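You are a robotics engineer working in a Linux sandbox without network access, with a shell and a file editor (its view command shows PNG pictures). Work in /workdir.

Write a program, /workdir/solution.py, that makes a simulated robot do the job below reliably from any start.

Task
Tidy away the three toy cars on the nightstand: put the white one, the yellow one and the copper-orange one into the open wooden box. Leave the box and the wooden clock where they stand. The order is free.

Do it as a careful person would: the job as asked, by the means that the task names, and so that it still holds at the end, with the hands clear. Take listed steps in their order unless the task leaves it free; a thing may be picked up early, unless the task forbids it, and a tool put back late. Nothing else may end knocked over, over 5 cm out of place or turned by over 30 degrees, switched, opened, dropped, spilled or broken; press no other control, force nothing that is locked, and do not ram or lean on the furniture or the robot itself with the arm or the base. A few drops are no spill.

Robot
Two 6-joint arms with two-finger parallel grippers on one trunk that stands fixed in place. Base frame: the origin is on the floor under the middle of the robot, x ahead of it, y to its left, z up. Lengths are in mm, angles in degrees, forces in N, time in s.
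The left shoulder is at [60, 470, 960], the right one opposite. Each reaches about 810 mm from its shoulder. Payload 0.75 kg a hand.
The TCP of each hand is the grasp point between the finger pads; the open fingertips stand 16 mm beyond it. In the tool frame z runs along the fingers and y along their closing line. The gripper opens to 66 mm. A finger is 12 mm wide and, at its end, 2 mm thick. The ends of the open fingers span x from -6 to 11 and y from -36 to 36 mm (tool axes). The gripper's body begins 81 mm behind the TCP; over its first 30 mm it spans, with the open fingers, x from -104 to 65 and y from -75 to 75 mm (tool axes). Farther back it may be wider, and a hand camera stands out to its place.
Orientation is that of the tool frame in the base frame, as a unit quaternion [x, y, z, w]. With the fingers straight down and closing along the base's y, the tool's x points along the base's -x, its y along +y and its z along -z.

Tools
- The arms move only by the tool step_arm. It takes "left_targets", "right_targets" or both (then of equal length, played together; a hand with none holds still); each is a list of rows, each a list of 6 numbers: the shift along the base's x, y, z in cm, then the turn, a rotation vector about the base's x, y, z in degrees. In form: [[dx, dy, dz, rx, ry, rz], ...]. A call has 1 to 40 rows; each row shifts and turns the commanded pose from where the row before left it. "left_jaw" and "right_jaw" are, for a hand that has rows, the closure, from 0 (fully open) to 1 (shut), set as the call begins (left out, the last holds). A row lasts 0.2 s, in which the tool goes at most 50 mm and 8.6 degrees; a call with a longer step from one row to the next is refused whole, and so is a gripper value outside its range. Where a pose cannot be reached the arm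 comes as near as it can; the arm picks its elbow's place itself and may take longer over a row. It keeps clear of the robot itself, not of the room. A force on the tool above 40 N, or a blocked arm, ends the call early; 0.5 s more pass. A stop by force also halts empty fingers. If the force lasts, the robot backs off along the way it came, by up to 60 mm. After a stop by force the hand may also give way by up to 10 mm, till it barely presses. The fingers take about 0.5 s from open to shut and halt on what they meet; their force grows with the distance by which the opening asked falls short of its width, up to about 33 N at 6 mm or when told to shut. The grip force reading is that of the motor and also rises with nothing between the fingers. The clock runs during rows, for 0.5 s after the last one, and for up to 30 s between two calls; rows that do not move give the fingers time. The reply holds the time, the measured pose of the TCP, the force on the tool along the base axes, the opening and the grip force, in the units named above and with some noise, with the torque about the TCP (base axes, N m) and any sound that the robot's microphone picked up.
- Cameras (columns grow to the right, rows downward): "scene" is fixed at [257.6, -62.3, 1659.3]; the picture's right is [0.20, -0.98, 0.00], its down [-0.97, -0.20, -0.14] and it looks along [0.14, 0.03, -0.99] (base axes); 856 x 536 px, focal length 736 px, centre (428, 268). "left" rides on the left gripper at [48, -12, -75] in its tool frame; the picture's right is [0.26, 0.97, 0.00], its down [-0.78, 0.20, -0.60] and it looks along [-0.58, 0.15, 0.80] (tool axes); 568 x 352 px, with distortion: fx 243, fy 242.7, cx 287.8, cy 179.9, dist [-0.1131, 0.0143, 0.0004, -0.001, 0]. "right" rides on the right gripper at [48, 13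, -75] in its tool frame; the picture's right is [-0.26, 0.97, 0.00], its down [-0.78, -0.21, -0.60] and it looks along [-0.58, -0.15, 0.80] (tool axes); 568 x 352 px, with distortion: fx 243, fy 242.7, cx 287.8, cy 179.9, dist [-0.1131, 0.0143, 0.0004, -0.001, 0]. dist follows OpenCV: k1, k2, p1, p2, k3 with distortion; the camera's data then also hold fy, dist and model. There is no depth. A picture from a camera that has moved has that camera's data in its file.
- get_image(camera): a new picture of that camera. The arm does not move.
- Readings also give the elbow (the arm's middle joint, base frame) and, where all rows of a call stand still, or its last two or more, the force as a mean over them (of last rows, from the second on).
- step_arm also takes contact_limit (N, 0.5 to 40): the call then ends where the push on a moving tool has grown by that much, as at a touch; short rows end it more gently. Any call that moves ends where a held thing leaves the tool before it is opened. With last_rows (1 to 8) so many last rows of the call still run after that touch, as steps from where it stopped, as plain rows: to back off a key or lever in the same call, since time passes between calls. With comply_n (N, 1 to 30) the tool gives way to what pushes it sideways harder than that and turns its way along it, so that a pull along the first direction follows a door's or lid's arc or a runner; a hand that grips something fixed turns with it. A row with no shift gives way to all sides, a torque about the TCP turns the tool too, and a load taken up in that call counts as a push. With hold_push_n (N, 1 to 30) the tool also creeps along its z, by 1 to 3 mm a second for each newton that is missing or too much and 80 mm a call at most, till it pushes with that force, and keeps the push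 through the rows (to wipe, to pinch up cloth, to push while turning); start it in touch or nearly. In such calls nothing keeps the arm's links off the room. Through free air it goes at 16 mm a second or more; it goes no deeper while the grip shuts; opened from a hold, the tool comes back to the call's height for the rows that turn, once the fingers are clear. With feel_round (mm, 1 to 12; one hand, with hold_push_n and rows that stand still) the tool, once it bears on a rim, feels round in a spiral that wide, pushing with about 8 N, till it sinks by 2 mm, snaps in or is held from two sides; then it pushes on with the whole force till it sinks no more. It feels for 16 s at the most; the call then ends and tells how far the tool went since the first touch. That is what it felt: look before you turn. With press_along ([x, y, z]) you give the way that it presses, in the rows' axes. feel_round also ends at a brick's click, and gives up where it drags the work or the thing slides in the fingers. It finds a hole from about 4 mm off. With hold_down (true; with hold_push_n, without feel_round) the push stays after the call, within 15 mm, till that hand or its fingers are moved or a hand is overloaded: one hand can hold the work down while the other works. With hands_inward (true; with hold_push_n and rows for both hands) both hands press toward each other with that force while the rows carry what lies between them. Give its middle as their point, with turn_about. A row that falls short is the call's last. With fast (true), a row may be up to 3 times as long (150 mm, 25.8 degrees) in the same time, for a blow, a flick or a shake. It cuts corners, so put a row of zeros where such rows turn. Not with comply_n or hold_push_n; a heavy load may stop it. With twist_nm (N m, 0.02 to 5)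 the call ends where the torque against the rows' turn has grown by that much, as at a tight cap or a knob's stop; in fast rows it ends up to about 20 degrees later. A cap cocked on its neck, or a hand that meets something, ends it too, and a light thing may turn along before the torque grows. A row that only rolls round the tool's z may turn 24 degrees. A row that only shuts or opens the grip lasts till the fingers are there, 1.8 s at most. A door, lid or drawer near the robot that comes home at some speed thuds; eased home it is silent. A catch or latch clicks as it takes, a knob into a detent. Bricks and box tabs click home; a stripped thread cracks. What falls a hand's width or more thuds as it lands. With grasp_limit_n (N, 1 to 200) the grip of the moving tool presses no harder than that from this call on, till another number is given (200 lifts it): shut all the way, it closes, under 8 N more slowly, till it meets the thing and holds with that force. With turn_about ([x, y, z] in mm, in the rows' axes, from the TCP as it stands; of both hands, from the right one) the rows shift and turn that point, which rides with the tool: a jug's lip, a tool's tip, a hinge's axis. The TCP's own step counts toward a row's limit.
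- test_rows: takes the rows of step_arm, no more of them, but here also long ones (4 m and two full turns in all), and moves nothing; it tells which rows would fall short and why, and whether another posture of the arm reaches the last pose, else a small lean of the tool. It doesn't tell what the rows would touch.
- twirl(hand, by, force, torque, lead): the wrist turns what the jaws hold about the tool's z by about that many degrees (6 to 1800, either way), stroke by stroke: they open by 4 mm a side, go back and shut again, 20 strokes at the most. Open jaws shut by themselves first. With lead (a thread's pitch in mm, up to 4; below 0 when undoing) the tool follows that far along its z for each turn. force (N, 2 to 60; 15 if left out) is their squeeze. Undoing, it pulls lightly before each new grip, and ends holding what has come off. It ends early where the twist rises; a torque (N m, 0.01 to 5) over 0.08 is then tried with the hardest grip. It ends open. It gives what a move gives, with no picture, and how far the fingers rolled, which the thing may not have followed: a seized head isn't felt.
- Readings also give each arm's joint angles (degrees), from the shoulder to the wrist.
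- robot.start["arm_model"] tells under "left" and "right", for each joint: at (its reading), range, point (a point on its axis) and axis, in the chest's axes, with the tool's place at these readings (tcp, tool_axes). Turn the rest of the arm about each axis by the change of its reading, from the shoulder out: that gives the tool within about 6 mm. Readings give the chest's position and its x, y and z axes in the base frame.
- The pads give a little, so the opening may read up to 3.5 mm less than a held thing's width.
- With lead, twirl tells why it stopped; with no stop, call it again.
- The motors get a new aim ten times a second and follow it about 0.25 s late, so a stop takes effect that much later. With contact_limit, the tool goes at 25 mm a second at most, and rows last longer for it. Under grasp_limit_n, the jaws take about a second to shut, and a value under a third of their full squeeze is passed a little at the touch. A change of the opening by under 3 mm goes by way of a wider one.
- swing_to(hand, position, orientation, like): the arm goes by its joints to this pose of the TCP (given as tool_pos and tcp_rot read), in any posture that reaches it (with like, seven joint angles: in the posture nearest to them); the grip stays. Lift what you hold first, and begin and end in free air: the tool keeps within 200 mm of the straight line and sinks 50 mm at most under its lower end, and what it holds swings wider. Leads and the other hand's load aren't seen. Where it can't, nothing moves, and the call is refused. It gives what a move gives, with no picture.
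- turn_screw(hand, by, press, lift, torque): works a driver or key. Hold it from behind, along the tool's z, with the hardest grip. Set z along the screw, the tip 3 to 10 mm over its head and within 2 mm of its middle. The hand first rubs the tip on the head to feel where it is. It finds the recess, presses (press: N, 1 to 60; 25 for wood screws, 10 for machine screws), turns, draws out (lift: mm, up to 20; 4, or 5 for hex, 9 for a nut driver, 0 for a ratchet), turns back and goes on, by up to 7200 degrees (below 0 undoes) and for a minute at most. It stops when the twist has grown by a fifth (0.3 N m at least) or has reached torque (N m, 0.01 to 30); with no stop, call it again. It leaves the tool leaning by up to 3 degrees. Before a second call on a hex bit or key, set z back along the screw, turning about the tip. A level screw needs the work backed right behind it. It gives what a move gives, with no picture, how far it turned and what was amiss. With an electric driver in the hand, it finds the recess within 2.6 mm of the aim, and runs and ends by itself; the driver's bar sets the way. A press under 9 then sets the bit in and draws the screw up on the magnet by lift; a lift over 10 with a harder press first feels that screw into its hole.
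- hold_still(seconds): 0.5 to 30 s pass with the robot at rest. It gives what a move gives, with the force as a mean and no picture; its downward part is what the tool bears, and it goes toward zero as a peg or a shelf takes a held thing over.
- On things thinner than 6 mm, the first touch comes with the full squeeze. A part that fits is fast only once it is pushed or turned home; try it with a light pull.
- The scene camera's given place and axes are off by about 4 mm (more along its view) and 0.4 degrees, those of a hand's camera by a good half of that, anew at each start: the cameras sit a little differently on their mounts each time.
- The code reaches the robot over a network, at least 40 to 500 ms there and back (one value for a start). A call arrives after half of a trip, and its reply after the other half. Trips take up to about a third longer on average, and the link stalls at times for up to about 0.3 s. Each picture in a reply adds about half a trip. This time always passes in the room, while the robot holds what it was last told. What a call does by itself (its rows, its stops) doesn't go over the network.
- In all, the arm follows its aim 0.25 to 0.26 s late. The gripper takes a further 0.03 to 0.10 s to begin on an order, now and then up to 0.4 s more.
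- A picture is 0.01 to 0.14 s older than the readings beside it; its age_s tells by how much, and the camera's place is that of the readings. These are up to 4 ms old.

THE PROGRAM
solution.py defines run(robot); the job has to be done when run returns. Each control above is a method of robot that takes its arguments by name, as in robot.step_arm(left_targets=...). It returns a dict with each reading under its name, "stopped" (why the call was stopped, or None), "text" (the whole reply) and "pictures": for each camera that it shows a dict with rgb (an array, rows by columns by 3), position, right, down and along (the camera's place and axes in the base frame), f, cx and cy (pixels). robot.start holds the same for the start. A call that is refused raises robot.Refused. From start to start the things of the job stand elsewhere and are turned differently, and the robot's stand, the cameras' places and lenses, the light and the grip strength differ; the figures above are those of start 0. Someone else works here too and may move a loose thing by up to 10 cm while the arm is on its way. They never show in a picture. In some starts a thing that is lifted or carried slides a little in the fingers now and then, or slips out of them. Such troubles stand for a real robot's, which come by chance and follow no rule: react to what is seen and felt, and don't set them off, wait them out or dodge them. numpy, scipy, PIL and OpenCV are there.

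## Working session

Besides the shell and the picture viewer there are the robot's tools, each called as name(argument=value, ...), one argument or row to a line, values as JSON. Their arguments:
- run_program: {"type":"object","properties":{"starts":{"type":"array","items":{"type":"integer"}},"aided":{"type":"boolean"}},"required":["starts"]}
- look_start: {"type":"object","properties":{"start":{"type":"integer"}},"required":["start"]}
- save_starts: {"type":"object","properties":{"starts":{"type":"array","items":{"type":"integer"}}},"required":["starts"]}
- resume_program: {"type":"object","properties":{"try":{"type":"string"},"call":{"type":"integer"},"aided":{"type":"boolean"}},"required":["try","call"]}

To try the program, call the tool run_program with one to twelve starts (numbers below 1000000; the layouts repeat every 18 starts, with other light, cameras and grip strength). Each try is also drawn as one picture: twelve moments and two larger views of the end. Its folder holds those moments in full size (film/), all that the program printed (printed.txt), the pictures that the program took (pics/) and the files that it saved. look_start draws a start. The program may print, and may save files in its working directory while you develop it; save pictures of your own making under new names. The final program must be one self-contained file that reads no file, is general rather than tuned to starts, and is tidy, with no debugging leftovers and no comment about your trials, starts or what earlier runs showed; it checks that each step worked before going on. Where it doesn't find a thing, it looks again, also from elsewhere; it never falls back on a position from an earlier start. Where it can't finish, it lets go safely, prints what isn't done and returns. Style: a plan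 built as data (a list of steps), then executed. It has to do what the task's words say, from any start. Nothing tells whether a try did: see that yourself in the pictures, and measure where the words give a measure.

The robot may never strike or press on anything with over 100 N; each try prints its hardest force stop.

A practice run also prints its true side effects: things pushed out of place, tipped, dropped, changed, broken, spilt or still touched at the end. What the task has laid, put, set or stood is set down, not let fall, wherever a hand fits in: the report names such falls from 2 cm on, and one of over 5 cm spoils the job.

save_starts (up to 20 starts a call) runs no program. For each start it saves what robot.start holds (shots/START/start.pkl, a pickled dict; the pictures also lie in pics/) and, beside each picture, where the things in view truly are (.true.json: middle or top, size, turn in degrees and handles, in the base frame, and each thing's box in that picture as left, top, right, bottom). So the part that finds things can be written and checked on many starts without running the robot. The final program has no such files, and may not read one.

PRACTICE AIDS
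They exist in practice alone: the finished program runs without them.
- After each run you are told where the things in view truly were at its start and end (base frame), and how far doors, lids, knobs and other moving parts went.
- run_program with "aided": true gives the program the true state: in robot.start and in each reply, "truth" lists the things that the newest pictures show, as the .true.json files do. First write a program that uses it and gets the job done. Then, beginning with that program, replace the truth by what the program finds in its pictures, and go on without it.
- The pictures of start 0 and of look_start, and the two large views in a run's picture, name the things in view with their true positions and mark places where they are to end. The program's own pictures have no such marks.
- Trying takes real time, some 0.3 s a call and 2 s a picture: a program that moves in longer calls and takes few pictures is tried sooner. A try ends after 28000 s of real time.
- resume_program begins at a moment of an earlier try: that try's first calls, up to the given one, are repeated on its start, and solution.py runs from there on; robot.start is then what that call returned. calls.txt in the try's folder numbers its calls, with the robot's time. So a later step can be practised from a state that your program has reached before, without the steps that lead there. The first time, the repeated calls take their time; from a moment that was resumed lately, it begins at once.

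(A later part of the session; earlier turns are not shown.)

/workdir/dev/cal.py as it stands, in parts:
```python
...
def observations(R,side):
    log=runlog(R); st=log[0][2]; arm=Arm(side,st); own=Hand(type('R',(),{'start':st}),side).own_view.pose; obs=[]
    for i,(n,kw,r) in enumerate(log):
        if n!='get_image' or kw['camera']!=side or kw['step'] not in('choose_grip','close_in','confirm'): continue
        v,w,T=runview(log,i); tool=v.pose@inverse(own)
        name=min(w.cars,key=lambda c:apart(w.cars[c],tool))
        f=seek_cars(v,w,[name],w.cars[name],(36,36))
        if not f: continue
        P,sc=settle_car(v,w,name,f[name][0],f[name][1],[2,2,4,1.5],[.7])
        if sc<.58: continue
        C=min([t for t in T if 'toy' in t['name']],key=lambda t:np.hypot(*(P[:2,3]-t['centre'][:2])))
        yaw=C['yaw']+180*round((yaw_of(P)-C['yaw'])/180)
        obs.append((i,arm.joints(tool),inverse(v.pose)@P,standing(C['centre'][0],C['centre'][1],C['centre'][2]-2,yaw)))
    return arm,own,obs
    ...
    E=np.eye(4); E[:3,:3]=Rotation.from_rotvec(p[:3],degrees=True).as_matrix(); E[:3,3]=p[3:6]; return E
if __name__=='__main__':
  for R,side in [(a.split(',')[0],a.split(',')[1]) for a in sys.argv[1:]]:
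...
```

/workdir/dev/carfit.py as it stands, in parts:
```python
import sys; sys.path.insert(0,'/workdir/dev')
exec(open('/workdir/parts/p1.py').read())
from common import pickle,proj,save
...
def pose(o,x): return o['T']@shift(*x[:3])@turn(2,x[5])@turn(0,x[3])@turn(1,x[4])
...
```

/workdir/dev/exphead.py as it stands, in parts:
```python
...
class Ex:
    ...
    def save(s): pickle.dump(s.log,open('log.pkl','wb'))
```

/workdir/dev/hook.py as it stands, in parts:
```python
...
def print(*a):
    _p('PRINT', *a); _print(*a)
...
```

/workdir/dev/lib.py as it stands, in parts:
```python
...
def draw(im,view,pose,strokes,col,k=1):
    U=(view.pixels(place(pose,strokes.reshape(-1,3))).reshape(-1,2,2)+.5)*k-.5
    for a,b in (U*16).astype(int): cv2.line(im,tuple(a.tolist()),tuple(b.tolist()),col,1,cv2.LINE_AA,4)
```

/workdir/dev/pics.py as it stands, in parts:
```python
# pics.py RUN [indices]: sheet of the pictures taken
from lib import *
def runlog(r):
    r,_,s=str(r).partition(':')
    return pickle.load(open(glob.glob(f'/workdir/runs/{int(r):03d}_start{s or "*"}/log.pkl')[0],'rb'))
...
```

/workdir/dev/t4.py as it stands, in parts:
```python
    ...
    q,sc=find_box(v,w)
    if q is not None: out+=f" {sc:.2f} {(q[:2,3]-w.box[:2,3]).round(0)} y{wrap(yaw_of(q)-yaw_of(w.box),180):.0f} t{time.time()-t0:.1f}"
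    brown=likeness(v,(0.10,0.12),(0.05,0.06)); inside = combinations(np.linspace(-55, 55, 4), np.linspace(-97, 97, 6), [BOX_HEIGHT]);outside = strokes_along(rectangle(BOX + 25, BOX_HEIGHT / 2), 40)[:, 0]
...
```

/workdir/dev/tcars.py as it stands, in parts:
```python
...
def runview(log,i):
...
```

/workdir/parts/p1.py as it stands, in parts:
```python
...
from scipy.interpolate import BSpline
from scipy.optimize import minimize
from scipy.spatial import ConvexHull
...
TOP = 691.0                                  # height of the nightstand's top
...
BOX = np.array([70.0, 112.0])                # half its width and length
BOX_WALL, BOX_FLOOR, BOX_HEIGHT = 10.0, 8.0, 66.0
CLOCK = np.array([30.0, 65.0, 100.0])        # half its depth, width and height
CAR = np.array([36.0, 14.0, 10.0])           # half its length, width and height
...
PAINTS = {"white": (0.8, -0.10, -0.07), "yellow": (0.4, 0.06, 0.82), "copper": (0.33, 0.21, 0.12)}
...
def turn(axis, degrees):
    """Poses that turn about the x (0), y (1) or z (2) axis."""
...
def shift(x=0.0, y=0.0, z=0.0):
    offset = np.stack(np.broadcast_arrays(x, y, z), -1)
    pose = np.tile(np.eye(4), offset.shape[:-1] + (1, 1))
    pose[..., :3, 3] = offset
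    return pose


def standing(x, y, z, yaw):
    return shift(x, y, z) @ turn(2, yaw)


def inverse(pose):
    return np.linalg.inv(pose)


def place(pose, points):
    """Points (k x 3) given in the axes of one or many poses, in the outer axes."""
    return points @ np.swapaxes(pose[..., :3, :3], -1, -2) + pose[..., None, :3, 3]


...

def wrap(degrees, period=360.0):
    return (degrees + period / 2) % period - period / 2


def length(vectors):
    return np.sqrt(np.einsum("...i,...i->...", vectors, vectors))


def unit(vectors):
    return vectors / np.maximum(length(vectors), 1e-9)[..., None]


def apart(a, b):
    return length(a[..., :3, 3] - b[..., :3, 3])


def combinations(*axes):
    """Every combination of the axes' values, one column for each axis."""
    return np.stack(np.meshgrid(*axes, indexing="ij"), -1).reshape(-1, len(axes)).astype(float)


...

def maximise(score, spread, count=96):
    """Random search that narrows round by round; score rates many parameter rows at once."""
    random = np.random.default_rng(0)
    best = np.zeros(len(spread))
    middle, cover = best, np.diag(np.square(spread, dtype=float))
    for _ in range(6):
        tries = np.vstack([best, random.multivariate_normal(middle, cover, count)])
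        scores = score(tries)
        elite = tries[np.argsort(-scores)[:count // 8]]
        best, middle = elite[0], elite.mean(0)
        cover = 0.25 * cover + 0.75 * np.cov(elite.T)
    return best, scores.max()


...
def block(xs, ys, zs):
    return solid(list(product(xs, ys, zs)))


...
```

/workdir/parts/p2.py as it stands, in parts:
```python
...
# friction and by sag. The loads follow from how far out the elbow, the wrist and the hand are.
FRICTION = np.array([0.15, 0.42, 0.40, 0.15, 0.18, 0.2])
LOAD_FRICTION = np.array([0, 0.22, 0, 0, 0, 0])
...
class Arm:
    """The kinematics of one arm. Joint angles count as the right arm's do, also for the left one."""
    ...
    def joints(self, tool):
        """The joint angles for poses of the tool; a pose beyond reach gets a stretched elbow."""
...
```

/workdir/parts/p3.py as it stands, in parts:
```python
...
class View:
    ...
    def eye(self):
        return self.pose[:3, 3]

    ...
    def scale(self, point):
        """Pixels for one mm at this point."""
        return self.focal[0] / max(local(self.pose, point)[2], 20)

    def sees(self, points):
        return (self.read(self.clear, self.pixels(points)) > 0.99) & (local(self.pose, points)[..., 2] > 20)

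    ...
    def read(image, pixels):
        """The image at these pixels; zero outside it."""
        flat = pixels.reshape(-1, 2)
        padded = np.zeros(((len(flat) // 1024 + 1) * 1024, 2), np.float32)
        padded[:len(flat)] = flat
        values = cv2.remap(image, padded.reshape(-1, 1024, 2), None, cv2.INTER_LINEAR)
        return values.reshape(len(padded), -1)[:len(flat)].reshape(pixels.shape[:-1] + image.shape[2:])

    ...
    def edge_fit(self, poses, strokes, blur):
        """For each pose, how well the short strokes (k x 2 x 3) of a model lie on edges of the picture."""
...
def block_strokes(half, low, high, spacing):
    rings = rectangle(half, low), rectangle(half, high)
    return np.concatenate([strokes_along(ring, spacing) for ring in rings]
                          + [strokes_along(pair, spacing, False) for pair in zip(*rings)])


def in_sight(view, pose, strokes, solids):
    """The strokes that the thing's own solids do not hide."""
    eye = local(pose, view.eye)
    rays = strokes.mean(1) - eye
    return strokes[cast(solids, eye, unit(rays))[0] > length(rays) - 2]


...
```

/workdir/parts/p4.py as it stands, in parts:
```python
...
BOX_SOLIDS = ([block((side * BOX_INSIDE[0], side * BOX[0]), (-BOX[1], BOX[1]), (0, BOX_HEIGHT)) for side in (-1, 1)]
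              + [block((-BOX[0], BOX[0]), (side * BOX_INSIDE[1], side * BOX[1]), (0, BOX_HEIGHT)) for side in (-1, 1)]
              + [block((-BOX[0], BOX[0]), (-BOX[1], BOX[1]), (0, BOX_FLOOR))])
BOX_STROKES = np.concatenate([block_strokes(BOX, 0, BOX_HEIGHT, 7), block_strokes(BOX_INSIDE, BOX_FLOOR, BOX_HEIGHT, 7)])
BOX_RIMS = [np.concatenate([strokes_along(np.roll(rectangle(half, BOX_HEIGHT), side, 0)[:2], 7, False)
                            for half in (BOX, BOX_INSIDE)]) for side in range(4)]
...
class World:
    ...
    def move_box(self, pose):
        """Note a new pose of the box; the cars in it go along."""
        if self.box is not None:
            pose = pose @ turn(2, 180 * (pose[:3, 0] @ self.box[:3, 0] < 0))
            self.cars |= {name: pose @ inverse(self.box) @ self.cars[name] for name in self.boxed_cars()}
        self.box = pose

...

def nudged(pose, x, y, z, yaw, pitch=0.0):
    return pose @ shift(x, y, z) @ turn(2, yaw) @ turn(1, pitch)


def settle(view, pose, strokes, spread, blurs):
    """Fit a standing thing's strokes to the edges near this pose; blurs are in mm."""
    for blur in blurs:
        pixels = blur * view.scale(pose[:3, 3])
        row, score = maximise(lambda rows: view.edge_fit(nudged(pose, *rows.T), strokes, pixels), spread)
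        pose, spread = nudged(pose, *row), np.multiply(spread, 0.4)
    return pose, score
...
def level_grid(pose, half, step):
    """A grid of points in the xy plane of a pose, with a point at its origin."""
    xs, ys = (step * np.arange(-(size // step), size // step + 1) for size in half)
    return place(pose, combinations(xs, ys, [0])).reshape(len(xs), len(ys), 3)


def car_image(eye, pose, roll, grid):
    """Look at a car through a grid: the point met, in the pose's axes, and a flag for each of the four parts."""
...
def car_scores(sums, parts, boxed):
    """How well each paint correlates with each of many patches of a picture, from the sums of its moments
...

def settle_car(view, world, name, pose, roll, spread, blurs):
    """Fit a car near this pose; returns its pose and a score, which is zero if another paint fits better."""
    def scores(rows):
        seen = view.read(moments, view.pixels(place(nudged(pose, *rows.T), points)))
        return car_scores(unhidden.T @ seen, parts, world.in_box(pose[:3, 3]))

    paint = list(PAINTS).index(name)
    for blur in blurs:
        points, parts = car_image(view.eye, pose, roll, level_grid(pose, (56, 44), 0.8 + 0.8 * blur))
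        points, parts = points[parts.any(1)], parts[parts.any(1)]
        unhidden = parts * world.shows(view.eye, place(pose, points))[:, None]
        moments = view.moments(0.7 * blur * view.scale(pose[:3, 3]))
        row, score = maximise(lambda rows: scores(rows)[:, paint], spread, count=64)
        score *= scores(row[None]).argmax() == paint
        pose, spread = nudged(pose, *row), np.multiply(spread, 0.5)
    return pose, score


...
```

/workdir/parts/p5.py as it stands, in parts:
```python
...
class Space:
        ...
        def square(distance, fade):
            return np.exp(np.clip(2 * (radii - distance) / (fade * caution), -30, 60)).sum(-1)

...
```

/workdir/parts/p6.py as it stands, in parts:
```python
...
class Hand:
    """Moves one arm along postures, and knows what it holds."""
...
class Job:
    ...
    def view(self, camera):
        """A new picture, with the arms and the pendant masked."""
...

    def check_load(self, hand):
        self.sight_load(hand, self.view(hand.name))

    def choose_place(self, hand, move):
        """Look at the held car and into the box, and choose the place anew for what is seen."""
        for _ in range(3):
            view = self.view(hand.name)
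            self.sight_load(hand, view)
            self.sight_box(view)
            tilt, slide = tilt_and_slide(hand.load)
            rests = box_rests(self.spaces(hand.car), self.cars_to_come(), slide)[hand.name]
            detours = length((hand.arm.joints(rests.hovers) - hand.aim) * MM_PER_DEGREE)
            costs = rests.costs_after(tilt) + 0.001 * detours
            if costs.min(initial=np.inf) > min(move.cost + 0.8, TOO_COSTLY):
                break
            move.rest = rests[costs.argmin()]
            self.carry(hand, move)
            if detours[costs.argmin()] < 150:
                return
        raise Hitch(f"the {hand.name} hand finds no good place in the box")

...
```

```bash
cd /workdir && cp -r parts dev/parts_v2 && python - <<'E'
import re
def sub(f,a,b):
    s=open(f).read(); assert s.count(a)==1,(f,a,s.count(a)); open(f,'w').write(s.replace(a,b))
sub('parts/p1.py','''def maximise(score, spread, count=96):
    """Random search that narrows round by round; score rates many parameter rows at once."""
    random = np.random.default_rng(0)
    best = np.zeros(len(spread))
    middle, cover = best, np.diag(np.square(spread, dtype=float))
    for _ in range(6):
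        tries = np.vstack([best, random.multivariate_normal(middle, cover, count)])
        scores = score(tries)
        elite = tries[np.argsort(-scores)[:count // 8]]
        best, middle = elite[0], elite.mean(0)
        cover = 0.25 * cover + 0.75 * np.cov(elite.T)
    return best, scores.max()
''','''def maximise(score, spread, count, pull):
    """Random search that narrows round by round; score rates many parameter rows at once.

    A row that is one spread away from zero has to score higher by pull.
    """
    random = np.random.default_rng(0)
    best = np.zeros(len(spread))
    middle, cover = best, np.eye(len(spread))
    for _ in range(6):
        tries = np.vstack([best, random.multivariate_normal(middle, cover, count)])
        scores = score(tries * spread) - pull * length(tries) ** 2
        elite = tries[np.argsort(-scores)[:count // 8]]
        best, middle = elite[0], elite.mean(0)
        cover = 0.25 * cover + 0.75 * np.cov(elite.T)
    return best * spread, scores.max()
''')
sub('parts/p1.py','''def wrap(''','''def facing(pose, other):
    """The pose, turned half round if its x points away from the other's."""
    return pose @ turn(2, 180 * (pose[:3, 0] @ other[:3, 0] < 0))


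def wrap(''')
sub('parts/p1.py','import minimize','import least_squares, minimize')
sub('parts/p2.py','[0.15, 0.42, 0.40,','[0.15, 0.42, 0.30,')
sub('parts/p4.py',"            pose = pose @ turn(2, 180 * (pose[:3, 0] @ self.box[:3, 0] < 0))\n","            pose = facing(pose, self.box)\n")
sub('parts/p4.py','''def nudged(pose, x, y, z, yaw, pitch=0.0):
    return pose @ shift(x, y, z) @ turn(2, yaw) @ turn(1, pitch)


def settle(view, pose, strokes, spread, blurs):
    """Fit a standing thing's strokes to the edges near this pose; blurs are in mm."""
    for blur in blurs:
        pixels = blur * view.scale(pose[:3, 3])
        row, score = maximise(lambda rows: view.edge_fit(nudged(pose, *rows.T), strokes, pixels), spread)
''','''def nudged(pose, x, y, z, yaw, pitch=0.0, roll=0.0):
    return pose @ shift(x, y, z) @ turn(2, yaw) @ turn(1, pitch) @ turn(0, roll)


def settle(view, pose, strokes, spread, blurs, count=96, pull=0.0):
    """Fit a thing's strokes to the edges near this pose; blurs are in mm."""
    for blur in blurs:
        pixels = blur * view.scale(pose[:3, 3])
        row, score = maximise(lambda rows: view.edge_fit(nudged(pose, *rows.T), strokes, pixels), spread, count, pull)
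''')
sub('parts/p4.py','''def settle_car(view, world, name, pose, roll, spread, blurs):''','''def settle_car(view, world, name, pose, roll, spread, blurs, pull=0.0):''')
sub('parts/p4.py','spread, count=64)','spread, 64, pull)')
E
cd dev && export OMP_NUM_THREADS=1 OPENBLAS_NUM_THREADS=1 && cat > tbox.py <<'E'
# box fit from hand pictures: convergence from perturbed starts
from cal import *
def fit6(view,pose,spread,blurs,count,pull):
    def shown(strokes): return strokes[view.sees(place(pose, strokes.mean(1)))]
    strokes=shown(in_sight(view,pose,BOX_STROKES,BOX_SOLIDS)); middle=strokes.mean((0,1))
    P,sc=settle(view,pose@shift(*middle),strokes-middle,spread,blurs,count,pull); pose=P@shift(*-middle)
    blur=1.5*view.scale(pose[:3,3])
    return pose,sc,[view.edge_fit(pose[None], rim, blur)[0] for rim in map(shown, BOX_RIMS) if len(rim) > 12],len(strokes)
CASES=[('7:0',i) for i in(27,42,69,84,142,158)]+[('7:13',i) for i in (28,41,119,131,254,267)]
OFF={'7:0':[0.6,-0.1,0.3,-1.6,-0.4,1.],'7:13':[1.2,-0.1,0,-2.4,-0.5,1.4]}
def case(R,i):
    log=LOGS[R]; v,w,T=runview(log,i); st=log[0][2]; h=log[i][1]['camera']; arm=Arm(h,st); own=Hand(type('R',(),{'start':st}),h).own_view.pose
    tool=v.pose@inverse(own); H=log[i][1]['hands'][h]
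    if H['load'] is not None: v.cover(place(tool@H['load'],combinations(*[(-a-2,a+2) for a in CAR])))
    b=[t for t in T if 'box' in t['name']][0]; B=standing(*b['centre'][:2],TOP,b['yaw'])
    return v,B,arm,arm.joints(tool),own
LOGS={R:runlog(R) for R in OFF}
if __name__=='__main__':
    ims=[]
    for R,i in CASES:
        v,B,arm,q,own=case(R,i); tool=arm.tool(q+OFF[R]); v.pose=tool@own
        P,sc,rims,n=fit6(v,B,[4,4,3,1.5,1.5,1.5],(2.5,1.5,0.9,0.7),300,0.0005)
        D=P@inverse(B); print(R,i,n,f'{sc:.2f}',np.round(rims,2).tolist(),'at tool',(place(D,tool[None,:3,3])[0]-tool[:3,3]),'rot',Rotation.from_matrix(D[:3,:3]).as_rotvec(degrees=True))
        im=LOGS[R][i][2]['pictures'][LOGS[R][i][1]['camera']]['rgb'].copy(); S=in_sight(v,P,BOX_STROKES,BOX_SOLIDS); S=S[v.sees(place(P,S.mean(1)))]; draw(im,v,P,S[::2],(0,255,0)); ims.append(im)
    save('z.png',np.vstack([np.hstack(ims[i:i+3]) for i in range(0,len(ims),3)]))
E
python tbox.py
```

```text
7:0 27 132 0.23 [0.25999999046325684, 0.25999999046325684, 0.30000001192092896] at tool [ 0.3 -1.6  0.3] rot [1.1 0.8 0.3]
7:0 42 165 0.21 [0.27000001072883606, 0.1599999964237213] at tool [-2.  -1.5 -0.7] rot [ 0.2 -0.5  0.2]
7:0 69 160 0.26 [0.41999998688697815, 0.27000001072883606, 0.25999999046325684] at tool [-5.3  1.5 -0. ] rot [ 0.2 -2.7 -0.5]
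7:0 84 165 0.20 [0.3799999952316284, 0.25999999046325684, 0.1899999976158142, 0.10999999940395355] at tool [-4.1  0.6  0.5] rot [ 0.6 -2.4 -0.3]
7:0 142 118 0.27 [0.27000001072883606, 0.3100000023841858] at tool [-4.3 -0.9  1.1] rot [ 1.  -1.6 -0.9]
7:0 158 173 0.19 [0.23999999463558197, 0.3100000023841858, 0.1899999976158142] at tool [-3.6  1.   1.5] rot [-0.  -1.6 -0.7]
7:13 28 115 0.24 [0.18000000715255737, 0.30000001192092896] at tool [-0.9 -0.4  3.1] rot [-1.   0.9  0.8]
7:13 41 131 0.24 [0.1899999976158142, 0.27000001072883606, 0.28999999165534973] at tool [-1.6  1.8  4.1] rot [-2.3  0.8  0.6]
7:13 119 108 0.28 [0.3199999928474426, 0.1599999964237213, 0.17000000178813934] at tool [3.  0.  1.8] rot [-0.   2.1 -0.1]
7:13 131 150 0.25 [0.27000001072883606, 0.14000000059604645, 0.20000000298023224] at tool [-2.5  1.2  2.1] rot [0.1 1.1 0.4]
7:13 254 66 0.23 [0.1599999964237213] at tool [ 1.7 -9.4 -2.9] rot [ 1.8 -0.3  1.7]
7:13 267 90 0.25 [0.20000000298023224, 0.14000000059604645] at tool [12.  -8.2 -4.8] rot [-0.   0.5  0.8]
```

View /workdir/dev/z.png

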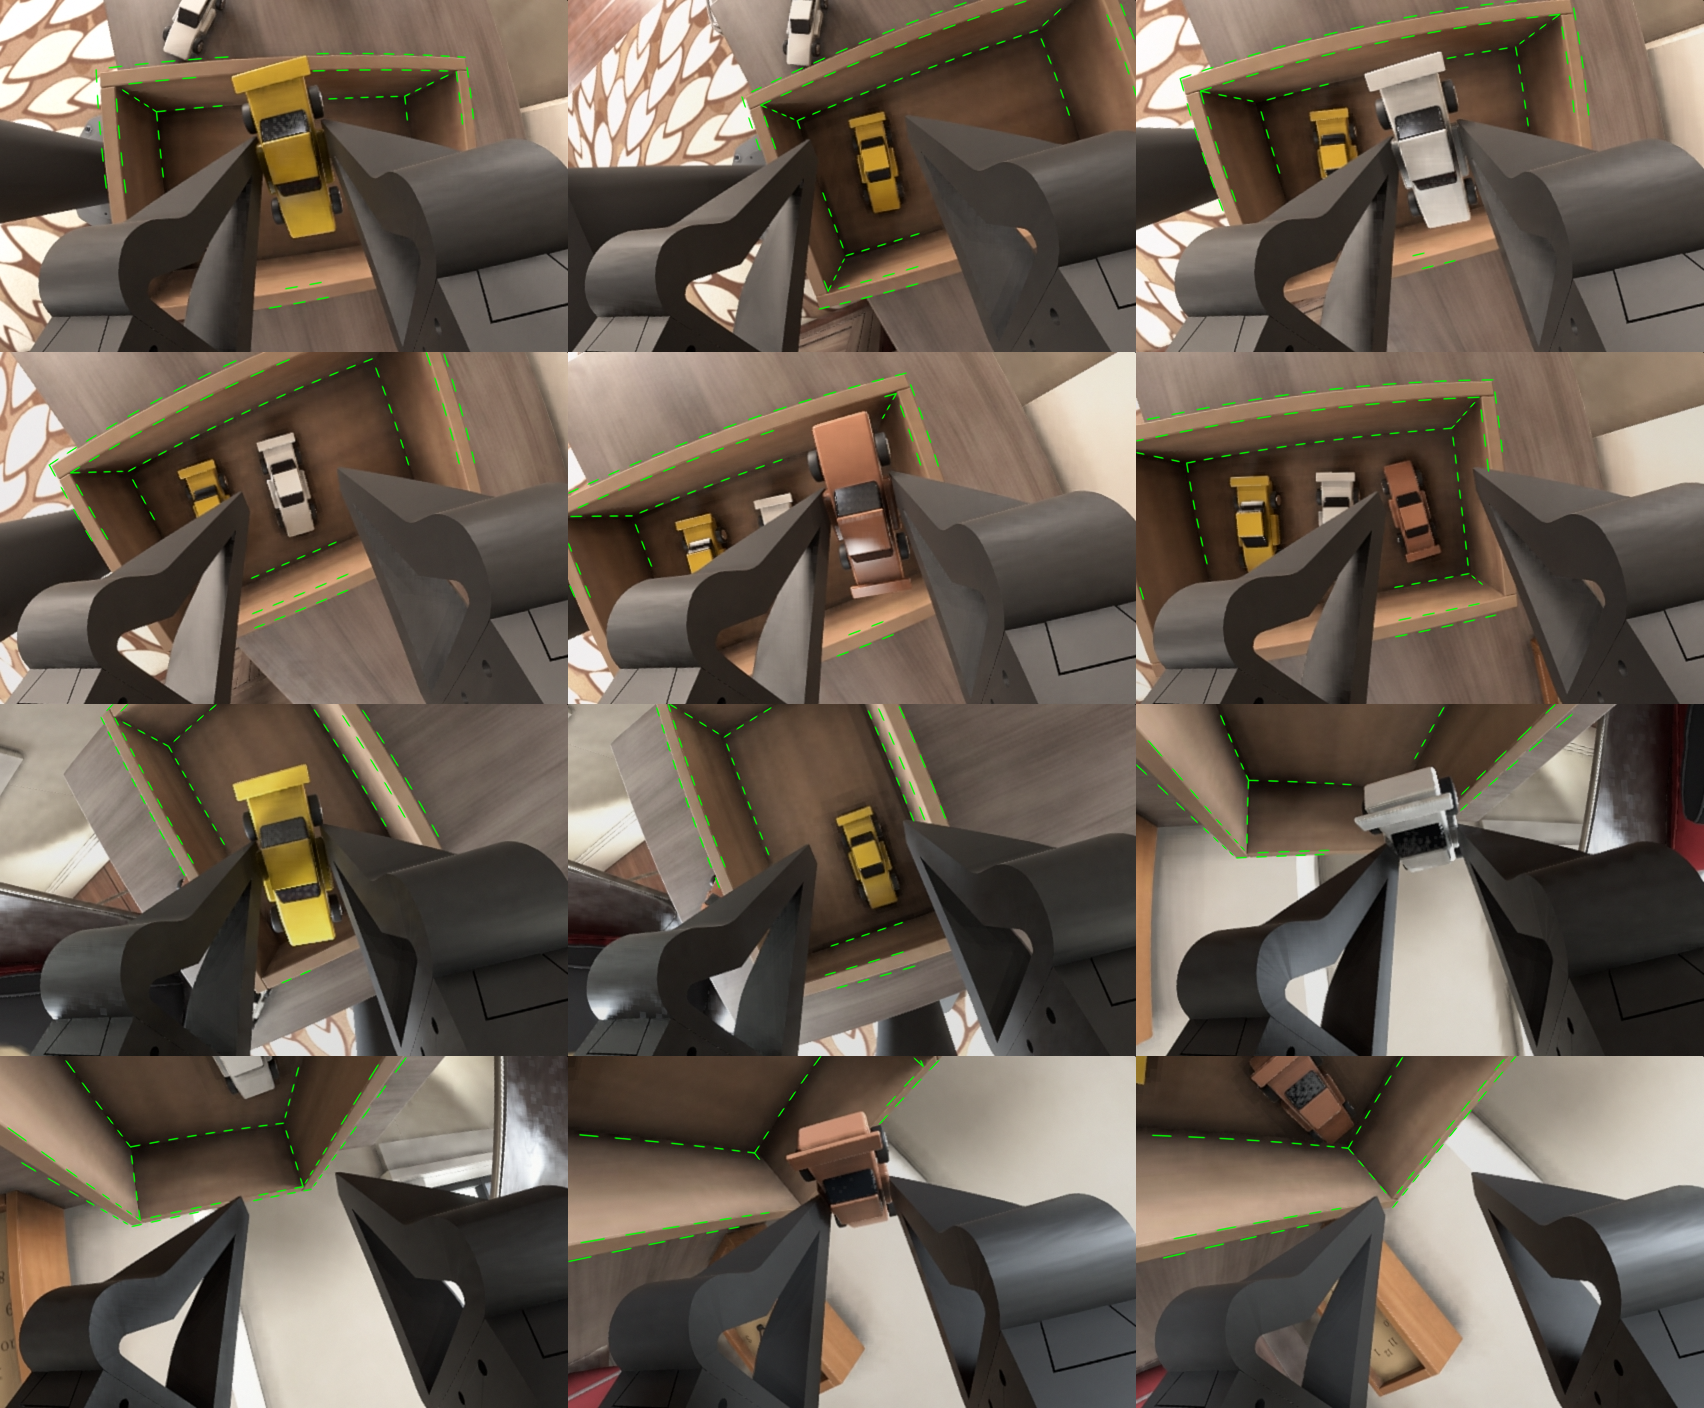

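```bash
cd /workdir/dev && export OMP_NUM_THREADS=1 OPENBLAS_NUM_THREADS=1 && cat > tbox2.py <<'E'
from tbox import *
def model(wall,floor,H=66.):
    I=BOX-wall
    sol=([block((side * I[0], side * BOX[0]), (-BOX[1], BOX[1]), (0, H)) for side in (-1, 1)]
              + [block((-BOX[0], BOX[0]), (side * I[1], side * BOX[1]), (0, H)) for side in (-1, 1)]
              + [block((-BOX[0], BOX[0]), (-BOX[1], BOX[1]), (0, floor))])
    return np.concatenate([block_strokes(BOX, 0, H, 7), block_strokes(I, floor, H, 7)]),sol
C=[]
for R,i in CASES:
    v,B,arm,q,own=case(R,i); v.pose=arm.tool(q+OFF[R])@own; C.append((v,B))
def total(a):
    S,sol=model(*a); out=[]
    for v,B in C:
        s=in_sight(v,B,S,sol); s=s[v.sees(place(B,s.mean(1)))]; m=s.mean((0,1))
        P,sc=settle(v,B@shift(*m),s-m,[3,3,3,1.2,1.2,1.2],(2,1.2,.7,.5),150,0.0003); out.append(sc)
    return a,np.mean(out),np.round(out,2).tolist()
from multiprocessing import Pool
cv2.setNumThreads(1)
for a,m,o in Pool(2).imap(total,[(w,f) for w in (5,6,7,8,9,10) for f in (6,8,10)]): print(a,round(float(m),3),[round(x,2) for x in o],flush=True)
E
python tbox2.py
```

```text
(5, 6) 0.163 [0.14, 0.14, 0.13, 0.13, 0.15, 0.11, 0.15, 0.15, 0.22, 0.23, 0.15, 0.25]
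(5, 8) 0.159 [0.14, 0.14, 0.12, 0.12, 0.14, 0.1, 0.14, 0.15, 0.22, 0.2, 0.18, 0.25]
(5, 10) 0.158 [0.13, 0.13, 0.11, 0.12, 0.14, 0.11, 0.15, 0.14, 0.21, 0.21, 0.2, 0.25]
(6, 6) 0.216 [0.2, 0.19, 0.21, 0.2, 0.21, 0.17, 0.22, 0.21, 0.29, 0.28, 0.19, 0.24]
(6, 8) 0.212 [0.19, 0.19, 0.2, 0.19, 0.19, 0.18, 0.21, 0.2, 0.27, 0.25, 0.21, 0.26]
(6, 10) 0.211 [0.19, 0.19, 0.19, 0.18, 0.2, 0.17, 0.2, 0.2, 0.27, 0.25, 0.22, 0.26]
(7, 6) 0.271 [0.26, 0.25, 0.28, 0.25, 0.28, 0.24, 0.29, 0.28, 0.35, 0.32, 0.21, 0.25]
(7, 8) 0.268 [0.27, 0.25, 0.29, 0.25, 0.26, 0.24, 0.28, 0.28, 0.32, 0.31, 0.23, 0.25]
(7, 10) 0.263 [0.26, 0.24, 0.27, 0.24, 0.26, 0.24, 0.27, 0.27, 0.31, 0.29, 0.23, 0.26]
(8, 6) 0.291 [0.29, 0.26, 0.32, 0.26, 0.31, 0.25, 0.32, 0.3, 0.37, 0.32, 0.25, 0.25]
(8, 8) 0.296 [0.31, 0.28, 0.33, 0.27, 0.3, 0.26, 0.32, 0.31, 0.36, 0.33, 0.23, 0.26]
(8, 10) 0.292 [0.31, 0.28, 0.33, 0.27, 0.3, 0.25, 0.31, 0.3, 0.34, 0.3, 0.25, 0.27]
(9, 6) 0.279 [0.27, 0.24, 0.31, 0.24, 0.32, 0.22, 0.3, 0.29, 0.34, 0.29, 0.25, 0.28]
(9, 8) 0.288 [0.29, 0.26, 0.32, 0.25, 0.32, 0.25, 0.29, 0.29, 0.35, 0.31, 0.25, 0.28]
(9, 10) 0.292 [0.31, 0.27, 0.33, 0.27, 0.31, 0.26, 0.31, 0.3, 0.32, 0.31, 0.23, 0.29]
(10, 6) 0.238 [0.23, 0.2, 0.26, 0.2, 0.27, 0.17, 0.25, 0.24, 0.28, 0.25, 0.24, 0.27]
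(10, 8) 0.245 [0.24, 0.22, 0.27, 0.2, 0.28, 0.19, 0.24, 0.25, 0.29, 0.26, 0.25, 0.26]
(10, 10) 0.25 [0.26, 0.23, 0.27, 0.2, 0.27, 0.21, 0.24, 0.25, 0.27, 0.28, 0.23, 0.28]
```

```bash
cd /workdir/dev && export OMP_NUM_THREADS=1 OPENBLAS_NUM_THREADS=1 && sed -i 's/BOX_WALL, BOX_FLOOR, BOX_HEIGHT = 10.0, 8.0, 66.0/BOX_WALL, BOX_FLOOR, BOX_HEIGHT = 8.0, 8.0, 66.0/' ../parts/p1.py && python tbox.py | sed 's/\(\.[0-9][0-9]\)[0-9]*/\1/g' && cat > tbox3.py <<'E'
from tbox import *
C=[]
for R,i in CASES:
    v,B,arm,q,own=case(R,i); tool=arm.tool(q+OFF[R]); v.pose=tool@own
    P=fit6(v,B,[4,4,3,1.5,1.5,1.5],(2.5,1.5,0.9,0.7),300,0.0005)[0]; C.append((v,P,arm,q+OFF[R],own))
def trial(a):
    rng=np.random.default_rng(1); E=[]; t0=time.time(); RI=[]
    for v,P,arm,q,own in C:
        tool=arm.tool(q)
        for k in range(6):
            bad=arm.tool(q+rng.normal(0,[.3,.3,.3,2,1.5,2])); G=tool@inverse(bad)
            G=shift(*(tool-G@tool)[:3,3]*.4)@G@shift(*rng.normal(0,[4,4,0]))@P
            F,sc,rims,n=fit6(v,G,*a); D=F@inverse(P); D0=G@inverse(P)
            e=lambda D:(length(place(D,tool[None,:3,3]-[0,0,50])[0]-tool[:3,3]+[0,0,50]),length(Rotation.from_matrix(D[:3,:3]).as_rotvec(degrees=True)))
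            E.append((*e(D0),*e(D),sc,min(rims,default=0)))
    E=np.array(E); return a,np.percentile(E[:,:4],[50,80,95,100],axis=0).T.round(1).tolist(),round((time.time()-t0)/len(E),2),E[E[:,2]>5][:,2:].round(2).tolist(),E[:,4:].min(0).round(2).tolist()
from multiprocessing import Pool
cv2.setNumThreads(1)
for o in Pool(2).imap(trial,[([7,7,3,2,2,2],(3.5,1.8,.9),96,0),([7,7,3,2,2,2],(3.5,1.8,.9),96,.001),([7,7,4,2,2,2],(3.5,1.8,.9),250,.0005),([8,8,5,2.5,2.5,2.5],(4.5,2.2,1.),250,.0005),([7,7,4,2,2,2],(2.5,1.5,.9),400,.001),([7,7,4,2,2,2],(3.5,1.8,.9),400,.002)]): print(o,flush=True)
E
python tbox3.py
```

```text
7:0 27 136 0.30 [0.40, 0.33, 0.25] at tool [-0.6 -1.6 -1.3] rot [0.4 0.1 0.3]
7:0 42 167 0.26 [0.31, 0.12, 0.23] at tool [-1.1 -2.9 -1.7] rot [ 0.5 -0.2  0. ]
7:0 69 167 0.31 [0.46, 0.33, 0.21] at tool [-2.6  0.  -0.7] rot [ 0.3 -1.4 -0.3]
7:0 84 167 0.26 [0.43, 0.31, 0.17, 0.27] at tool [-1.1 -0.6 -0.2] rot [ 0.4 -1.  -0. ]
7:0 142 123 0.29 [0.33, 0.25] at tool [-3.9 -1.1  0.1] rot [ 0.9 -1.6 -0.5]
7:0 158 175 0.25 [0.31, 0.25, 0.23] at tool [-2.5 -0.1 -0.4] rot [ 0.4 -1.4 -0.2]
7:13 28 117 0.31 [0.31, 0.34] at tool [-1.6 -1.9  0.4] rot [0.2 0.7 0.8]
7:13 41 130 0.30 [0.28, 0.34, 0.31] at tool [-1.7 -1.7  1.1] rot [-0.1  0.4  0.7]
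7:13 119 109 0.34 [0.33, 0.18, 0.20] at tool [0.3 1.1 0.6] rot [-0.1  1.2  0.2]
7:13 131 152 0.32 [0.28, 0.15, 0.23] at tool [-1.5  2.2  0.7] rot [-0.4  1.   0.4]
7:13 254 68 0.21 [0.20, 0.17] at tool [ 3.7 -5.1 -2. ] rot [0.9 0.5 0.8]
7:13 267 91 0.26 [0.21, 0.15] at tool [12.4 -7.1 -5. ] rot [0.  0.6 0.5]
(([7, 7, 3, 2, 2, 2], (3.5, 1.8, 0.9), 96, 0), [[6.1, 8.9, 11.2, 13.9], [2.5, 3.9, 5.0, 7.5], [0.8, 7.0, 22.0, 30.2], [0.6, 1.8, 5.5, 7.5]], 0.18, [[12.68, 7.2, 0.27, 0.33], [10.99, 2.4, 0.23, 0.13], [7.05, 1.5, 0.26, 0.27], [7.91, 0.43, 0.25, 0.31], [17.78, 6.79, 0.22, 0.08], [7.23, 0.81, 0.29, 0.2], [6.29, 0.75, 0.3, 0.2], [6.75, 0.74, 0.3, 0.2], [5.31, 3.45, 0.19, 0.16], [11.02, 2.71, 0.18, 0.17], [8.26, 2.18, 0.2, 0.17], [6.86, 1.8, 0.2, 0.17], [13.05, 7.47, 0.17, 0.18], [24.79, 4.34, 0.25, 0.19], [18.49, 0.97, 0.24, 0.18], [22.09, 4.75, 0.27, 0.18], [30.21, 6.37, 0.25, 0.19], [21.85, 2.46, 0.24, 0.18], [25.69, 2.82, 0.25, 0.19]], [0.17, 0.08])
(([7, 7, 3, 2, 2, 2], (3.5, 1.8, 0.9), 96, 0.001), [[6.1, 8.9, 11.2, 13.9], [2.5, 3.9, 5.0, 7.5], [0.9, 4.3, 9.8, 16.5], [0.6, 1.5, 2.7, 6.7]], 0.19, [[10.87, 2.34, 0.22, 0.13], [7.42, 2.09, 0.26, 0.27], [8.65, 0.82, 0.25, 0.31], [16.55, 0.65, 0.24, 0.07], [6.87, 0.73, 0.29, 0.2], [5.98, 1.15, 0.29, 0.19], [6.85, 0.75, 0.3, 0.2], [8.89, 3.19, 0.18, 0.17], [5.95, 1.07, 0.19, 0.17], [12.52, 6.67, 0.15, 0.17], [5.89, 0.45, 0.24, 0.16], [14.44, 1.98, 0.23, 0.17], [5.56, 0.69, 0.24, 0.16]], [0.15, 0.07])
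(([7, 7, 4, 2, 2, 2], (3.5, 1.8, 0.9), 250, 0.0005), [[6.1, 8.9, 11.2, 13.9], [2.5, 3.9, 5.0, 7.5], [0.8, 4.6, 14.7, 20.4], [0.6, 1.7, 3.5, 7.8]], 0.36, [[8.2, 4.59, 0.25, 0.22], [11.14, 2.34, 0.23, 0.13], [7.24, 1.67, 0.26, 0.27], [7.88, 0.39, 0.25, 0.31], [9.37, 3.48, 0.23, 0.22], [6.8, 0.74, 0.3, 0.2], [9.73, 3.46, 0.18, 0.17], [6.45, 0.94, 0.19, 0.17], [14.59, 7.85, 0.16, 0.17], [12.89, 2.2, 0.24, 0.17], [20.36, 2.78, 0.26, 0.18], [15.48, 2.52, 0.23, 0.18], [15.27, 1.27, 0.23, 0.18], [14.87, 0.6, 0.24, 0.18]], [0.16, 0.1])
(([8, 8, 5, 2.5, 2.5, 2.5], (4.5, 2.2, 1.0), 250, 0.0005), [[6.1, 8.9, 11.2, 13.9], [2.5, 3.9, 5.0, 7.5], [1.2, 6.1, 12.4, 14.7], [0.8, 2.5, 3.7, 8.4]], 0.39, [[8.45, 4.69, 0.24, 0.19], [11.98, 3.8, 0.22, 0.13], [11.12, 2.58, 0.22, 0.13], [7.48, 1.88, 0.25, 0.27], [13.0, 3.93, 0.18, 0.09], [9.32, 3.49, 0.22, 0.22], [6.95, 0.78, 0.28, 0.2], [6.98, 0.77, 0.28, 0.2], [5.85, 3.66, 0.19, 0.16], [9.64, 3.57, 0.18, 0.17], [6.12, 0.95, 0.19, 0.17], [14.07, 8.43, 0.16, 0.17], [5.7, 0.34, 0.23, 0.16], [5.04, 1.24, 0.23, 0.16], [14.74, 2.65, 0.25, 0.18], [14.71, 2.69, 0.23, 0.18], [6.81, 0.52, 0.22, 0.16], [7.28, 0.64, 0.23, 0.17]], [0.16, 0.09])
(([7, 7, 4, 2, 2, 2], (2.5, 1.5, 0.9), 400, 0.001), [[6.1, 8.9, 11.2, 13.9], [2.5, 3.9, 5.0, 7.5], [0.9, 5.0, 10.9, 15.2], [0.6, 1.6, 2.8, 6.8]], 0.6, [[11.41, 2.46, 0.22, 0.13], [7.28, 1.7, 0.26, 0.27], [8.57, 0.59, 0.25, 0.31], [6.84, 0.72, 0.29, 0.2], [6.26, 0.87, 0.3, 0.2], [6.78, 0.72, 0.3, 0.2], [10.57, 2.87, 0.18, 0.17], [5.14, 0.41, 0.19, 0.17], [5.28, 1.67, 0.2, 0.17], [13.41, 6.76, 0.17, 0.17], [6.51, 0.42, 0.23, 0.16], [13.58, 2.05, 0.25, 0.18], [15.18, 3.14, 0.23, 0.17], [5.07, 0.8, 0.23, 0.16], [10.08, 0.42, 0.23, 0.17]], [0.17, 0.12])
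(([7, 7, 4, 2, 2, 2], (3.5, 1.8, 0.9), 400, 0.002), [[6.1, 8.9, 11.2, 13.9], [2.5, 3.9, 5.0, 7.5], [1.0, 2.4, 9.0, 11.4], [0.8, 1.6, 2.6, 6.9]], 0.6, [[11.36, 2.13, 0.22, 0.13], [7.11, 1.65, 0.26, 0.28], [9.11, 1.2, 0.23, 0.3], [5.6, 1.14, 0.29, 0.19], [8.82, 3.11, 0.18, 0.17], [11.21, 6.93, 0.15, 0.17], [10.49, 1.91, 0.23, 0.17]], [0.15, 0.07])
```

```bash
cd /workdir/dev && export OMP_NUM_THREADS=1 OPENBLAS_NUM_THREADS=1 && python - <<'E'
s=open('tbox3.py').read()
s=s.replace("def trial(a):","""def fitm(view,pose,spread,blurs,count,pull,step,far):
    def shown(strokes): return strokes[view.sees(place(pose, strokes.mean(1)))]
    strokes=shown(in_sight(view,pose,BOX_STROKES,BOX_SOLIDS)); middle=strokes.mean((0,1)); start=pose@shift(*middle)
    fits=[settle(view,start@shift(x,y),strokes-middle,spread,blurs,count,pull) for x,y in product((-step,0,step),repeat=2)]
    P,sc=max(fits,key=lambda f:f[1]-far*(apart(f[0],start)/10)**2); pose=P@shift(*-middle)
    blur=1.5*view.scale(pose[:3,3])
    return pose,sc,[view.edge_fit(pose[None], rim, blur)[0] for rim in map(shown, BOX_RIMS) if len(rim) > 12],len(strokes)
def trial(a):""").replace("fit6(v,G,*a)","fitm(v,G,*a)")
i=s.index("for o in Pool"); s=s[:i]+"""for o in Pool(2).imap(trial,[([4,4,4,2,2,2],(2.2,1.),96,.001,8,.01),([4,4,4,2,2,2],(2.5,1.5,.9),96,.002,8,.01),([4,4,3,2,2,2],(2.5,1.5,.9),64,.001,9,.02),([4,4,3,2,2,2],(2.5,1.5,.9),96,.003,9,.005)]): print(o,flush=True)
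"""
open('tbox3.py','w').write(s)
E
python tbox3.py
```

```text
(([4, 4, 4, 2, 2, 2], (2.2, 1.0), 96, 0.001, 8, 0.01), [[6.1, 8.9, 11.2, 13.9], [2.5, 3.9, 5.0, 7.5], [0.7, 1.8, 7.5, 11.7], [0.4, 1.1, 2.5, 6.7]], 0.82, [[11.29, 2.75, 0.19, 0.17], [10.84, 3.06, 0.18, 0.17], [7.06, 2.4, 0.2, 0.17], [8.01, 6.69, 0.15, 0.17], [11.66, 2.32, 0.24, 0.17]], [0.15, 0.11])
(([4, 4, 4, 2, 2, 2], (2.5, 1.5, 0.9), 96, 0.002, 8, 0.01), [[6.1, 8.9, 11.2, 13.9], [2.5, 3.9, 5.0, 7.5], [0.8, 2.2, 6.4, 9.4], [0.6, 1.2, 2.5, 6.6]], 1.19, [[5.98, 0.86, 0.31, 0.18], [6.89, 0.75, 0.3, 0.2], [6.63, 3.04, 0.19, 0.17], [9.4, 3.45, 0.18, 0.17], [6.26, 1.81, 0.2, 0.17], [7.72, 6.62, 0.16, 0.17], [5.51, 2.23, 0.23, 0.16]], [0.16, 0.11])
(([4, 4, 3, 2, 2, 2], (2.5, 1.5, 0.9), 64, 0.001, 9, 0.02), [[6.1, 8.9, 11.2, 13.9], [2.5, 3.9, 5.0, 7.5], [0.8, 2.2, 5.5, 10.4], [0.5, 1.2, 2.6, 9.0]], 0.87, [[5.76, 0.87, 0.31, 0.18], [6.73, 3.03, 0.19, 0.17], [10.44, 2.59, 0.18, 0.17], [5.7, 1.98, 0.2, 0.17], [5.41, 1.65, 0.24, 0.16], [5.35, 2.67, 0.23, 0.16]], [0.15, 0.11])
(([4, 4, 3, 2, 2, 2], (2.5, 1.5, 0.9), 96, 0.003, 9, 0.005), [[6.1, 8.9, 11.2, 13.9], [2.5, 3.9, 5.0, 7.5], [0.8, 2.0, 8.5, 16.0], [0.6, 1.3, 2.8, 6.4]], 1.12, [[7.03, 0.76, 0.3, 0.2], [9.57, 3.25, 0.2, 0.17], [16.03, 2.87, 0.19, 0.18], [7.58, 1.96, 0.2, 0.17], [9.94, 6.38, 0.16, 0.17], [14.34, 1.31, 0.24, 0.17]], [0.16, 0.11])
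```

```bash
cd /workdir/dev && export OMP_NUM_THREADS=1 OPENBLAS_NUM_THREADS=1 && cat > tload.py <<'E'
from cal import *
OFF={('7:0','right'):[0.6,-0.1,0.3,-1.6,-0.4,1.],('7:13','right'):[1.2,-0.1,0,-2.4,-0.5,1.4],('7:13','left'):[0.1,-.2,.2,.7,.3,3.6],('7:0','left'):[0]*6}
def fitload(view,name,pose,spread,blurs,pull,gw):
    def scores(rows):
        seen = view.read(moments, view.pixels(place(nudged(pose, *rows.T), points)))
        return car_scores(parts.T @ seen, parts, False)
    paint = list(PAINTS).index(name)
    for blur in blurs:
        points, parts = car_image(view.eye, pose, 0, level_grid(pose, (56, 44), 0.8 + 0.8 * blur))
        points, parts = points[parts.any(1)], parts[parts.any(1)]*np.float32([gw,1,1,1])
        moments = view.moments(0.7 * blur * view.scale(pose[:3, 3]))
        row, score = maximise(lambda rows: scores(rows)[:, paint], spread, 64, pull)
        pose, spread = nudged(pose, *row), np.multiply(spread, 0.5)
    return pose,score
def d6(A,B):
    d=inverse(A)@B; return np.r_[d[:3,3],np.degrees(np.arcsin(-d[2,0]))]
ims=[]
for R in('7:0','7:13'):
    log=runlog(R); st=log[0][2]
    for i,(n,kw,r) in enumerate(log):
        if n!='get_image' or kw['step'] not in('choose_place','check_load'): continue
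        h=kw['camera']; v,w,T=runview(log,i); arm=Arm(h,st); own=Hand(type('R',(),{'start':st}),h).own_view.pose
        tool=arm.tool(arm.joints(v.pose@inverse(own))+OFF[R,h]); v.pose=tool@own; H=kw['hands'][h]; P=tool@H['load']
        C=min([t for t in T if 'toy' in t['name']],key=lambda t:length(P[:3,3]-t['centre']))
        W={t['name'][0]:t for t in T if 'wheel' in t['name'] and length(np.subtract(t['centre'],C['centre']))<26}
        if 'f' in W and 'r' in W:
            x=unit(np.subtract(W['f']['centre'],W['r']['centre'])); y=unit(np.array(W['f']['axis'])); z=np.cross(x,y); z*=np.sign(z[2]); Q=np.eye(4); Q[:3]=np.c_[x,np.cross(z,x),z,np.array(C['centre'])-2*z]; tr=d6(P,Q)
        else: tr=None
        out=f"{R} {i} {H['car'][0]} true {tr}"
        for a in [([9,1,4,1,12],(3,1.5,.8),0,1),([7,1,3,1,10],(2,1.2,.8),.01,1),([7,1,3,1,10],(2,1.2,.8),.01,.25),([7,1,3,1,10],(2,1.2,.8),.01,0)]:
            F,sc=fitload(v,H['car'],P,*a); out+=f" | {d6(P,F)} {sc:.2f}"
        print(out)
E
python tload.py
```

```text
7:0 27 y true [ 3.6  3.3 -0.1  5.5] | [ 3.1  2.2 -0.7  7.4] 0.75 | [ 3.   2.  -0.5  6.7] 0.75 | [ 3.2  2.  -0.2  6.5] 0.77 | [ 3.2  2.  -0.2  6.8] 0.76
7:0 69 w true [ 2.6  2.9 -3.2  0. ] | [ 1.6  2.2 -3.4  0.6] 0.64 | [ 1.5  1.8 -3.3  0.9] 0.64 | [ 1.4  2.1 -3.   1.6] 0.70 | [ 1.1  2.2 -1.9  2.2] 0.67
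7:0 104 c true [ 8.6  2.7 -7.6 -5. ] | [ 2.9 -0.3 -3.3 -1.9] 0.57 | [ 3.  -0.1 -3.  -2.7] 0.57 | [ 2.9 -0.4 -3.1 -2.6] 0.59 | [ 3.2 -0.4 -3.  -2.5] 0.58
7:0 142 c true [-2.5 -3.5 -2.  -8.2] | [-3.9 -2.  -2.8 -7.7] 0.37 | [-3.6 -1.7 -2.6 -8.6] 0.37 | [-4.  -1.9 -1.5 -6. ] 0.49 | [-4.  -1.7 -2.3 -6.7] 0.59
7:13 28 y true [ 2.8 -0.8 -2.2 11.9] | [ 3.8  1.6 -0.7 14.8] 0.72 | [ 3.8  1.1 -1.9 12.7] 0.72 | [ 3.7  1.2 -2.1 12.5] 0.76 | [ 3.9  1.4 -1.2 14.7] 0.79
7:13 67 w true [-0.3 -2.  -9.9 -8.2] | [-0.9 -1.6 -6.9 -9.8] 0.69 | [-0.6 -1.8 -6.  -9.9] 0.70 | [  0.5  -2.2  -4.6 -11.4] 0.79 | [ -0.2  -2.1  -5.8 -11.1] 0.86
7:13 119 w true [ 2.7 -0.8 -9.5 -0.2] | [ 2.   1.  -6.6 -5. ] 0.63 | [  3.2   0.9  -4.7 -12.4] 0.57 | [ 3.5  1.1 -5.8 -9.1] 0.76 | [ 0.9  1.  -5.9 -6.3] 0.87
7:13 153 c true [-3.9 -1.1 -2.8  0.9] | [-3.9 -0.7 -3.3  1.4] 0.72 | [-3.8 -0.6 -3.1  1.6] 0.73 | [-4.2 -0.6 -3.1  1.6] 0.78 | [-4.  -0.7 -3.1  1.3] 0.80
7:13 210 c true [ 1.3 -1.  -2.3  1.6] | [ 0.7  1.1 -1.8  4.1] 0.62 | [ 0.6  1.  -1.6  3.9] 0.61 | [ 0.8  1.1 -1.4  4. ] 0.59 | [ 0.7  1.1 -1.9  4. ] 0.60
7:13 254 c true [ 0.7  0.4 -9.3 -0.4] | [-1.1  1.5 -8.8  6.6] 0.55 | [-3.5  1.3 -7.3  6.8] 0.54 | [-4.3  1.  -7.1  8.1] 0.70 | [-5.5  1.2 -6.1  7.9] 0.81
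```

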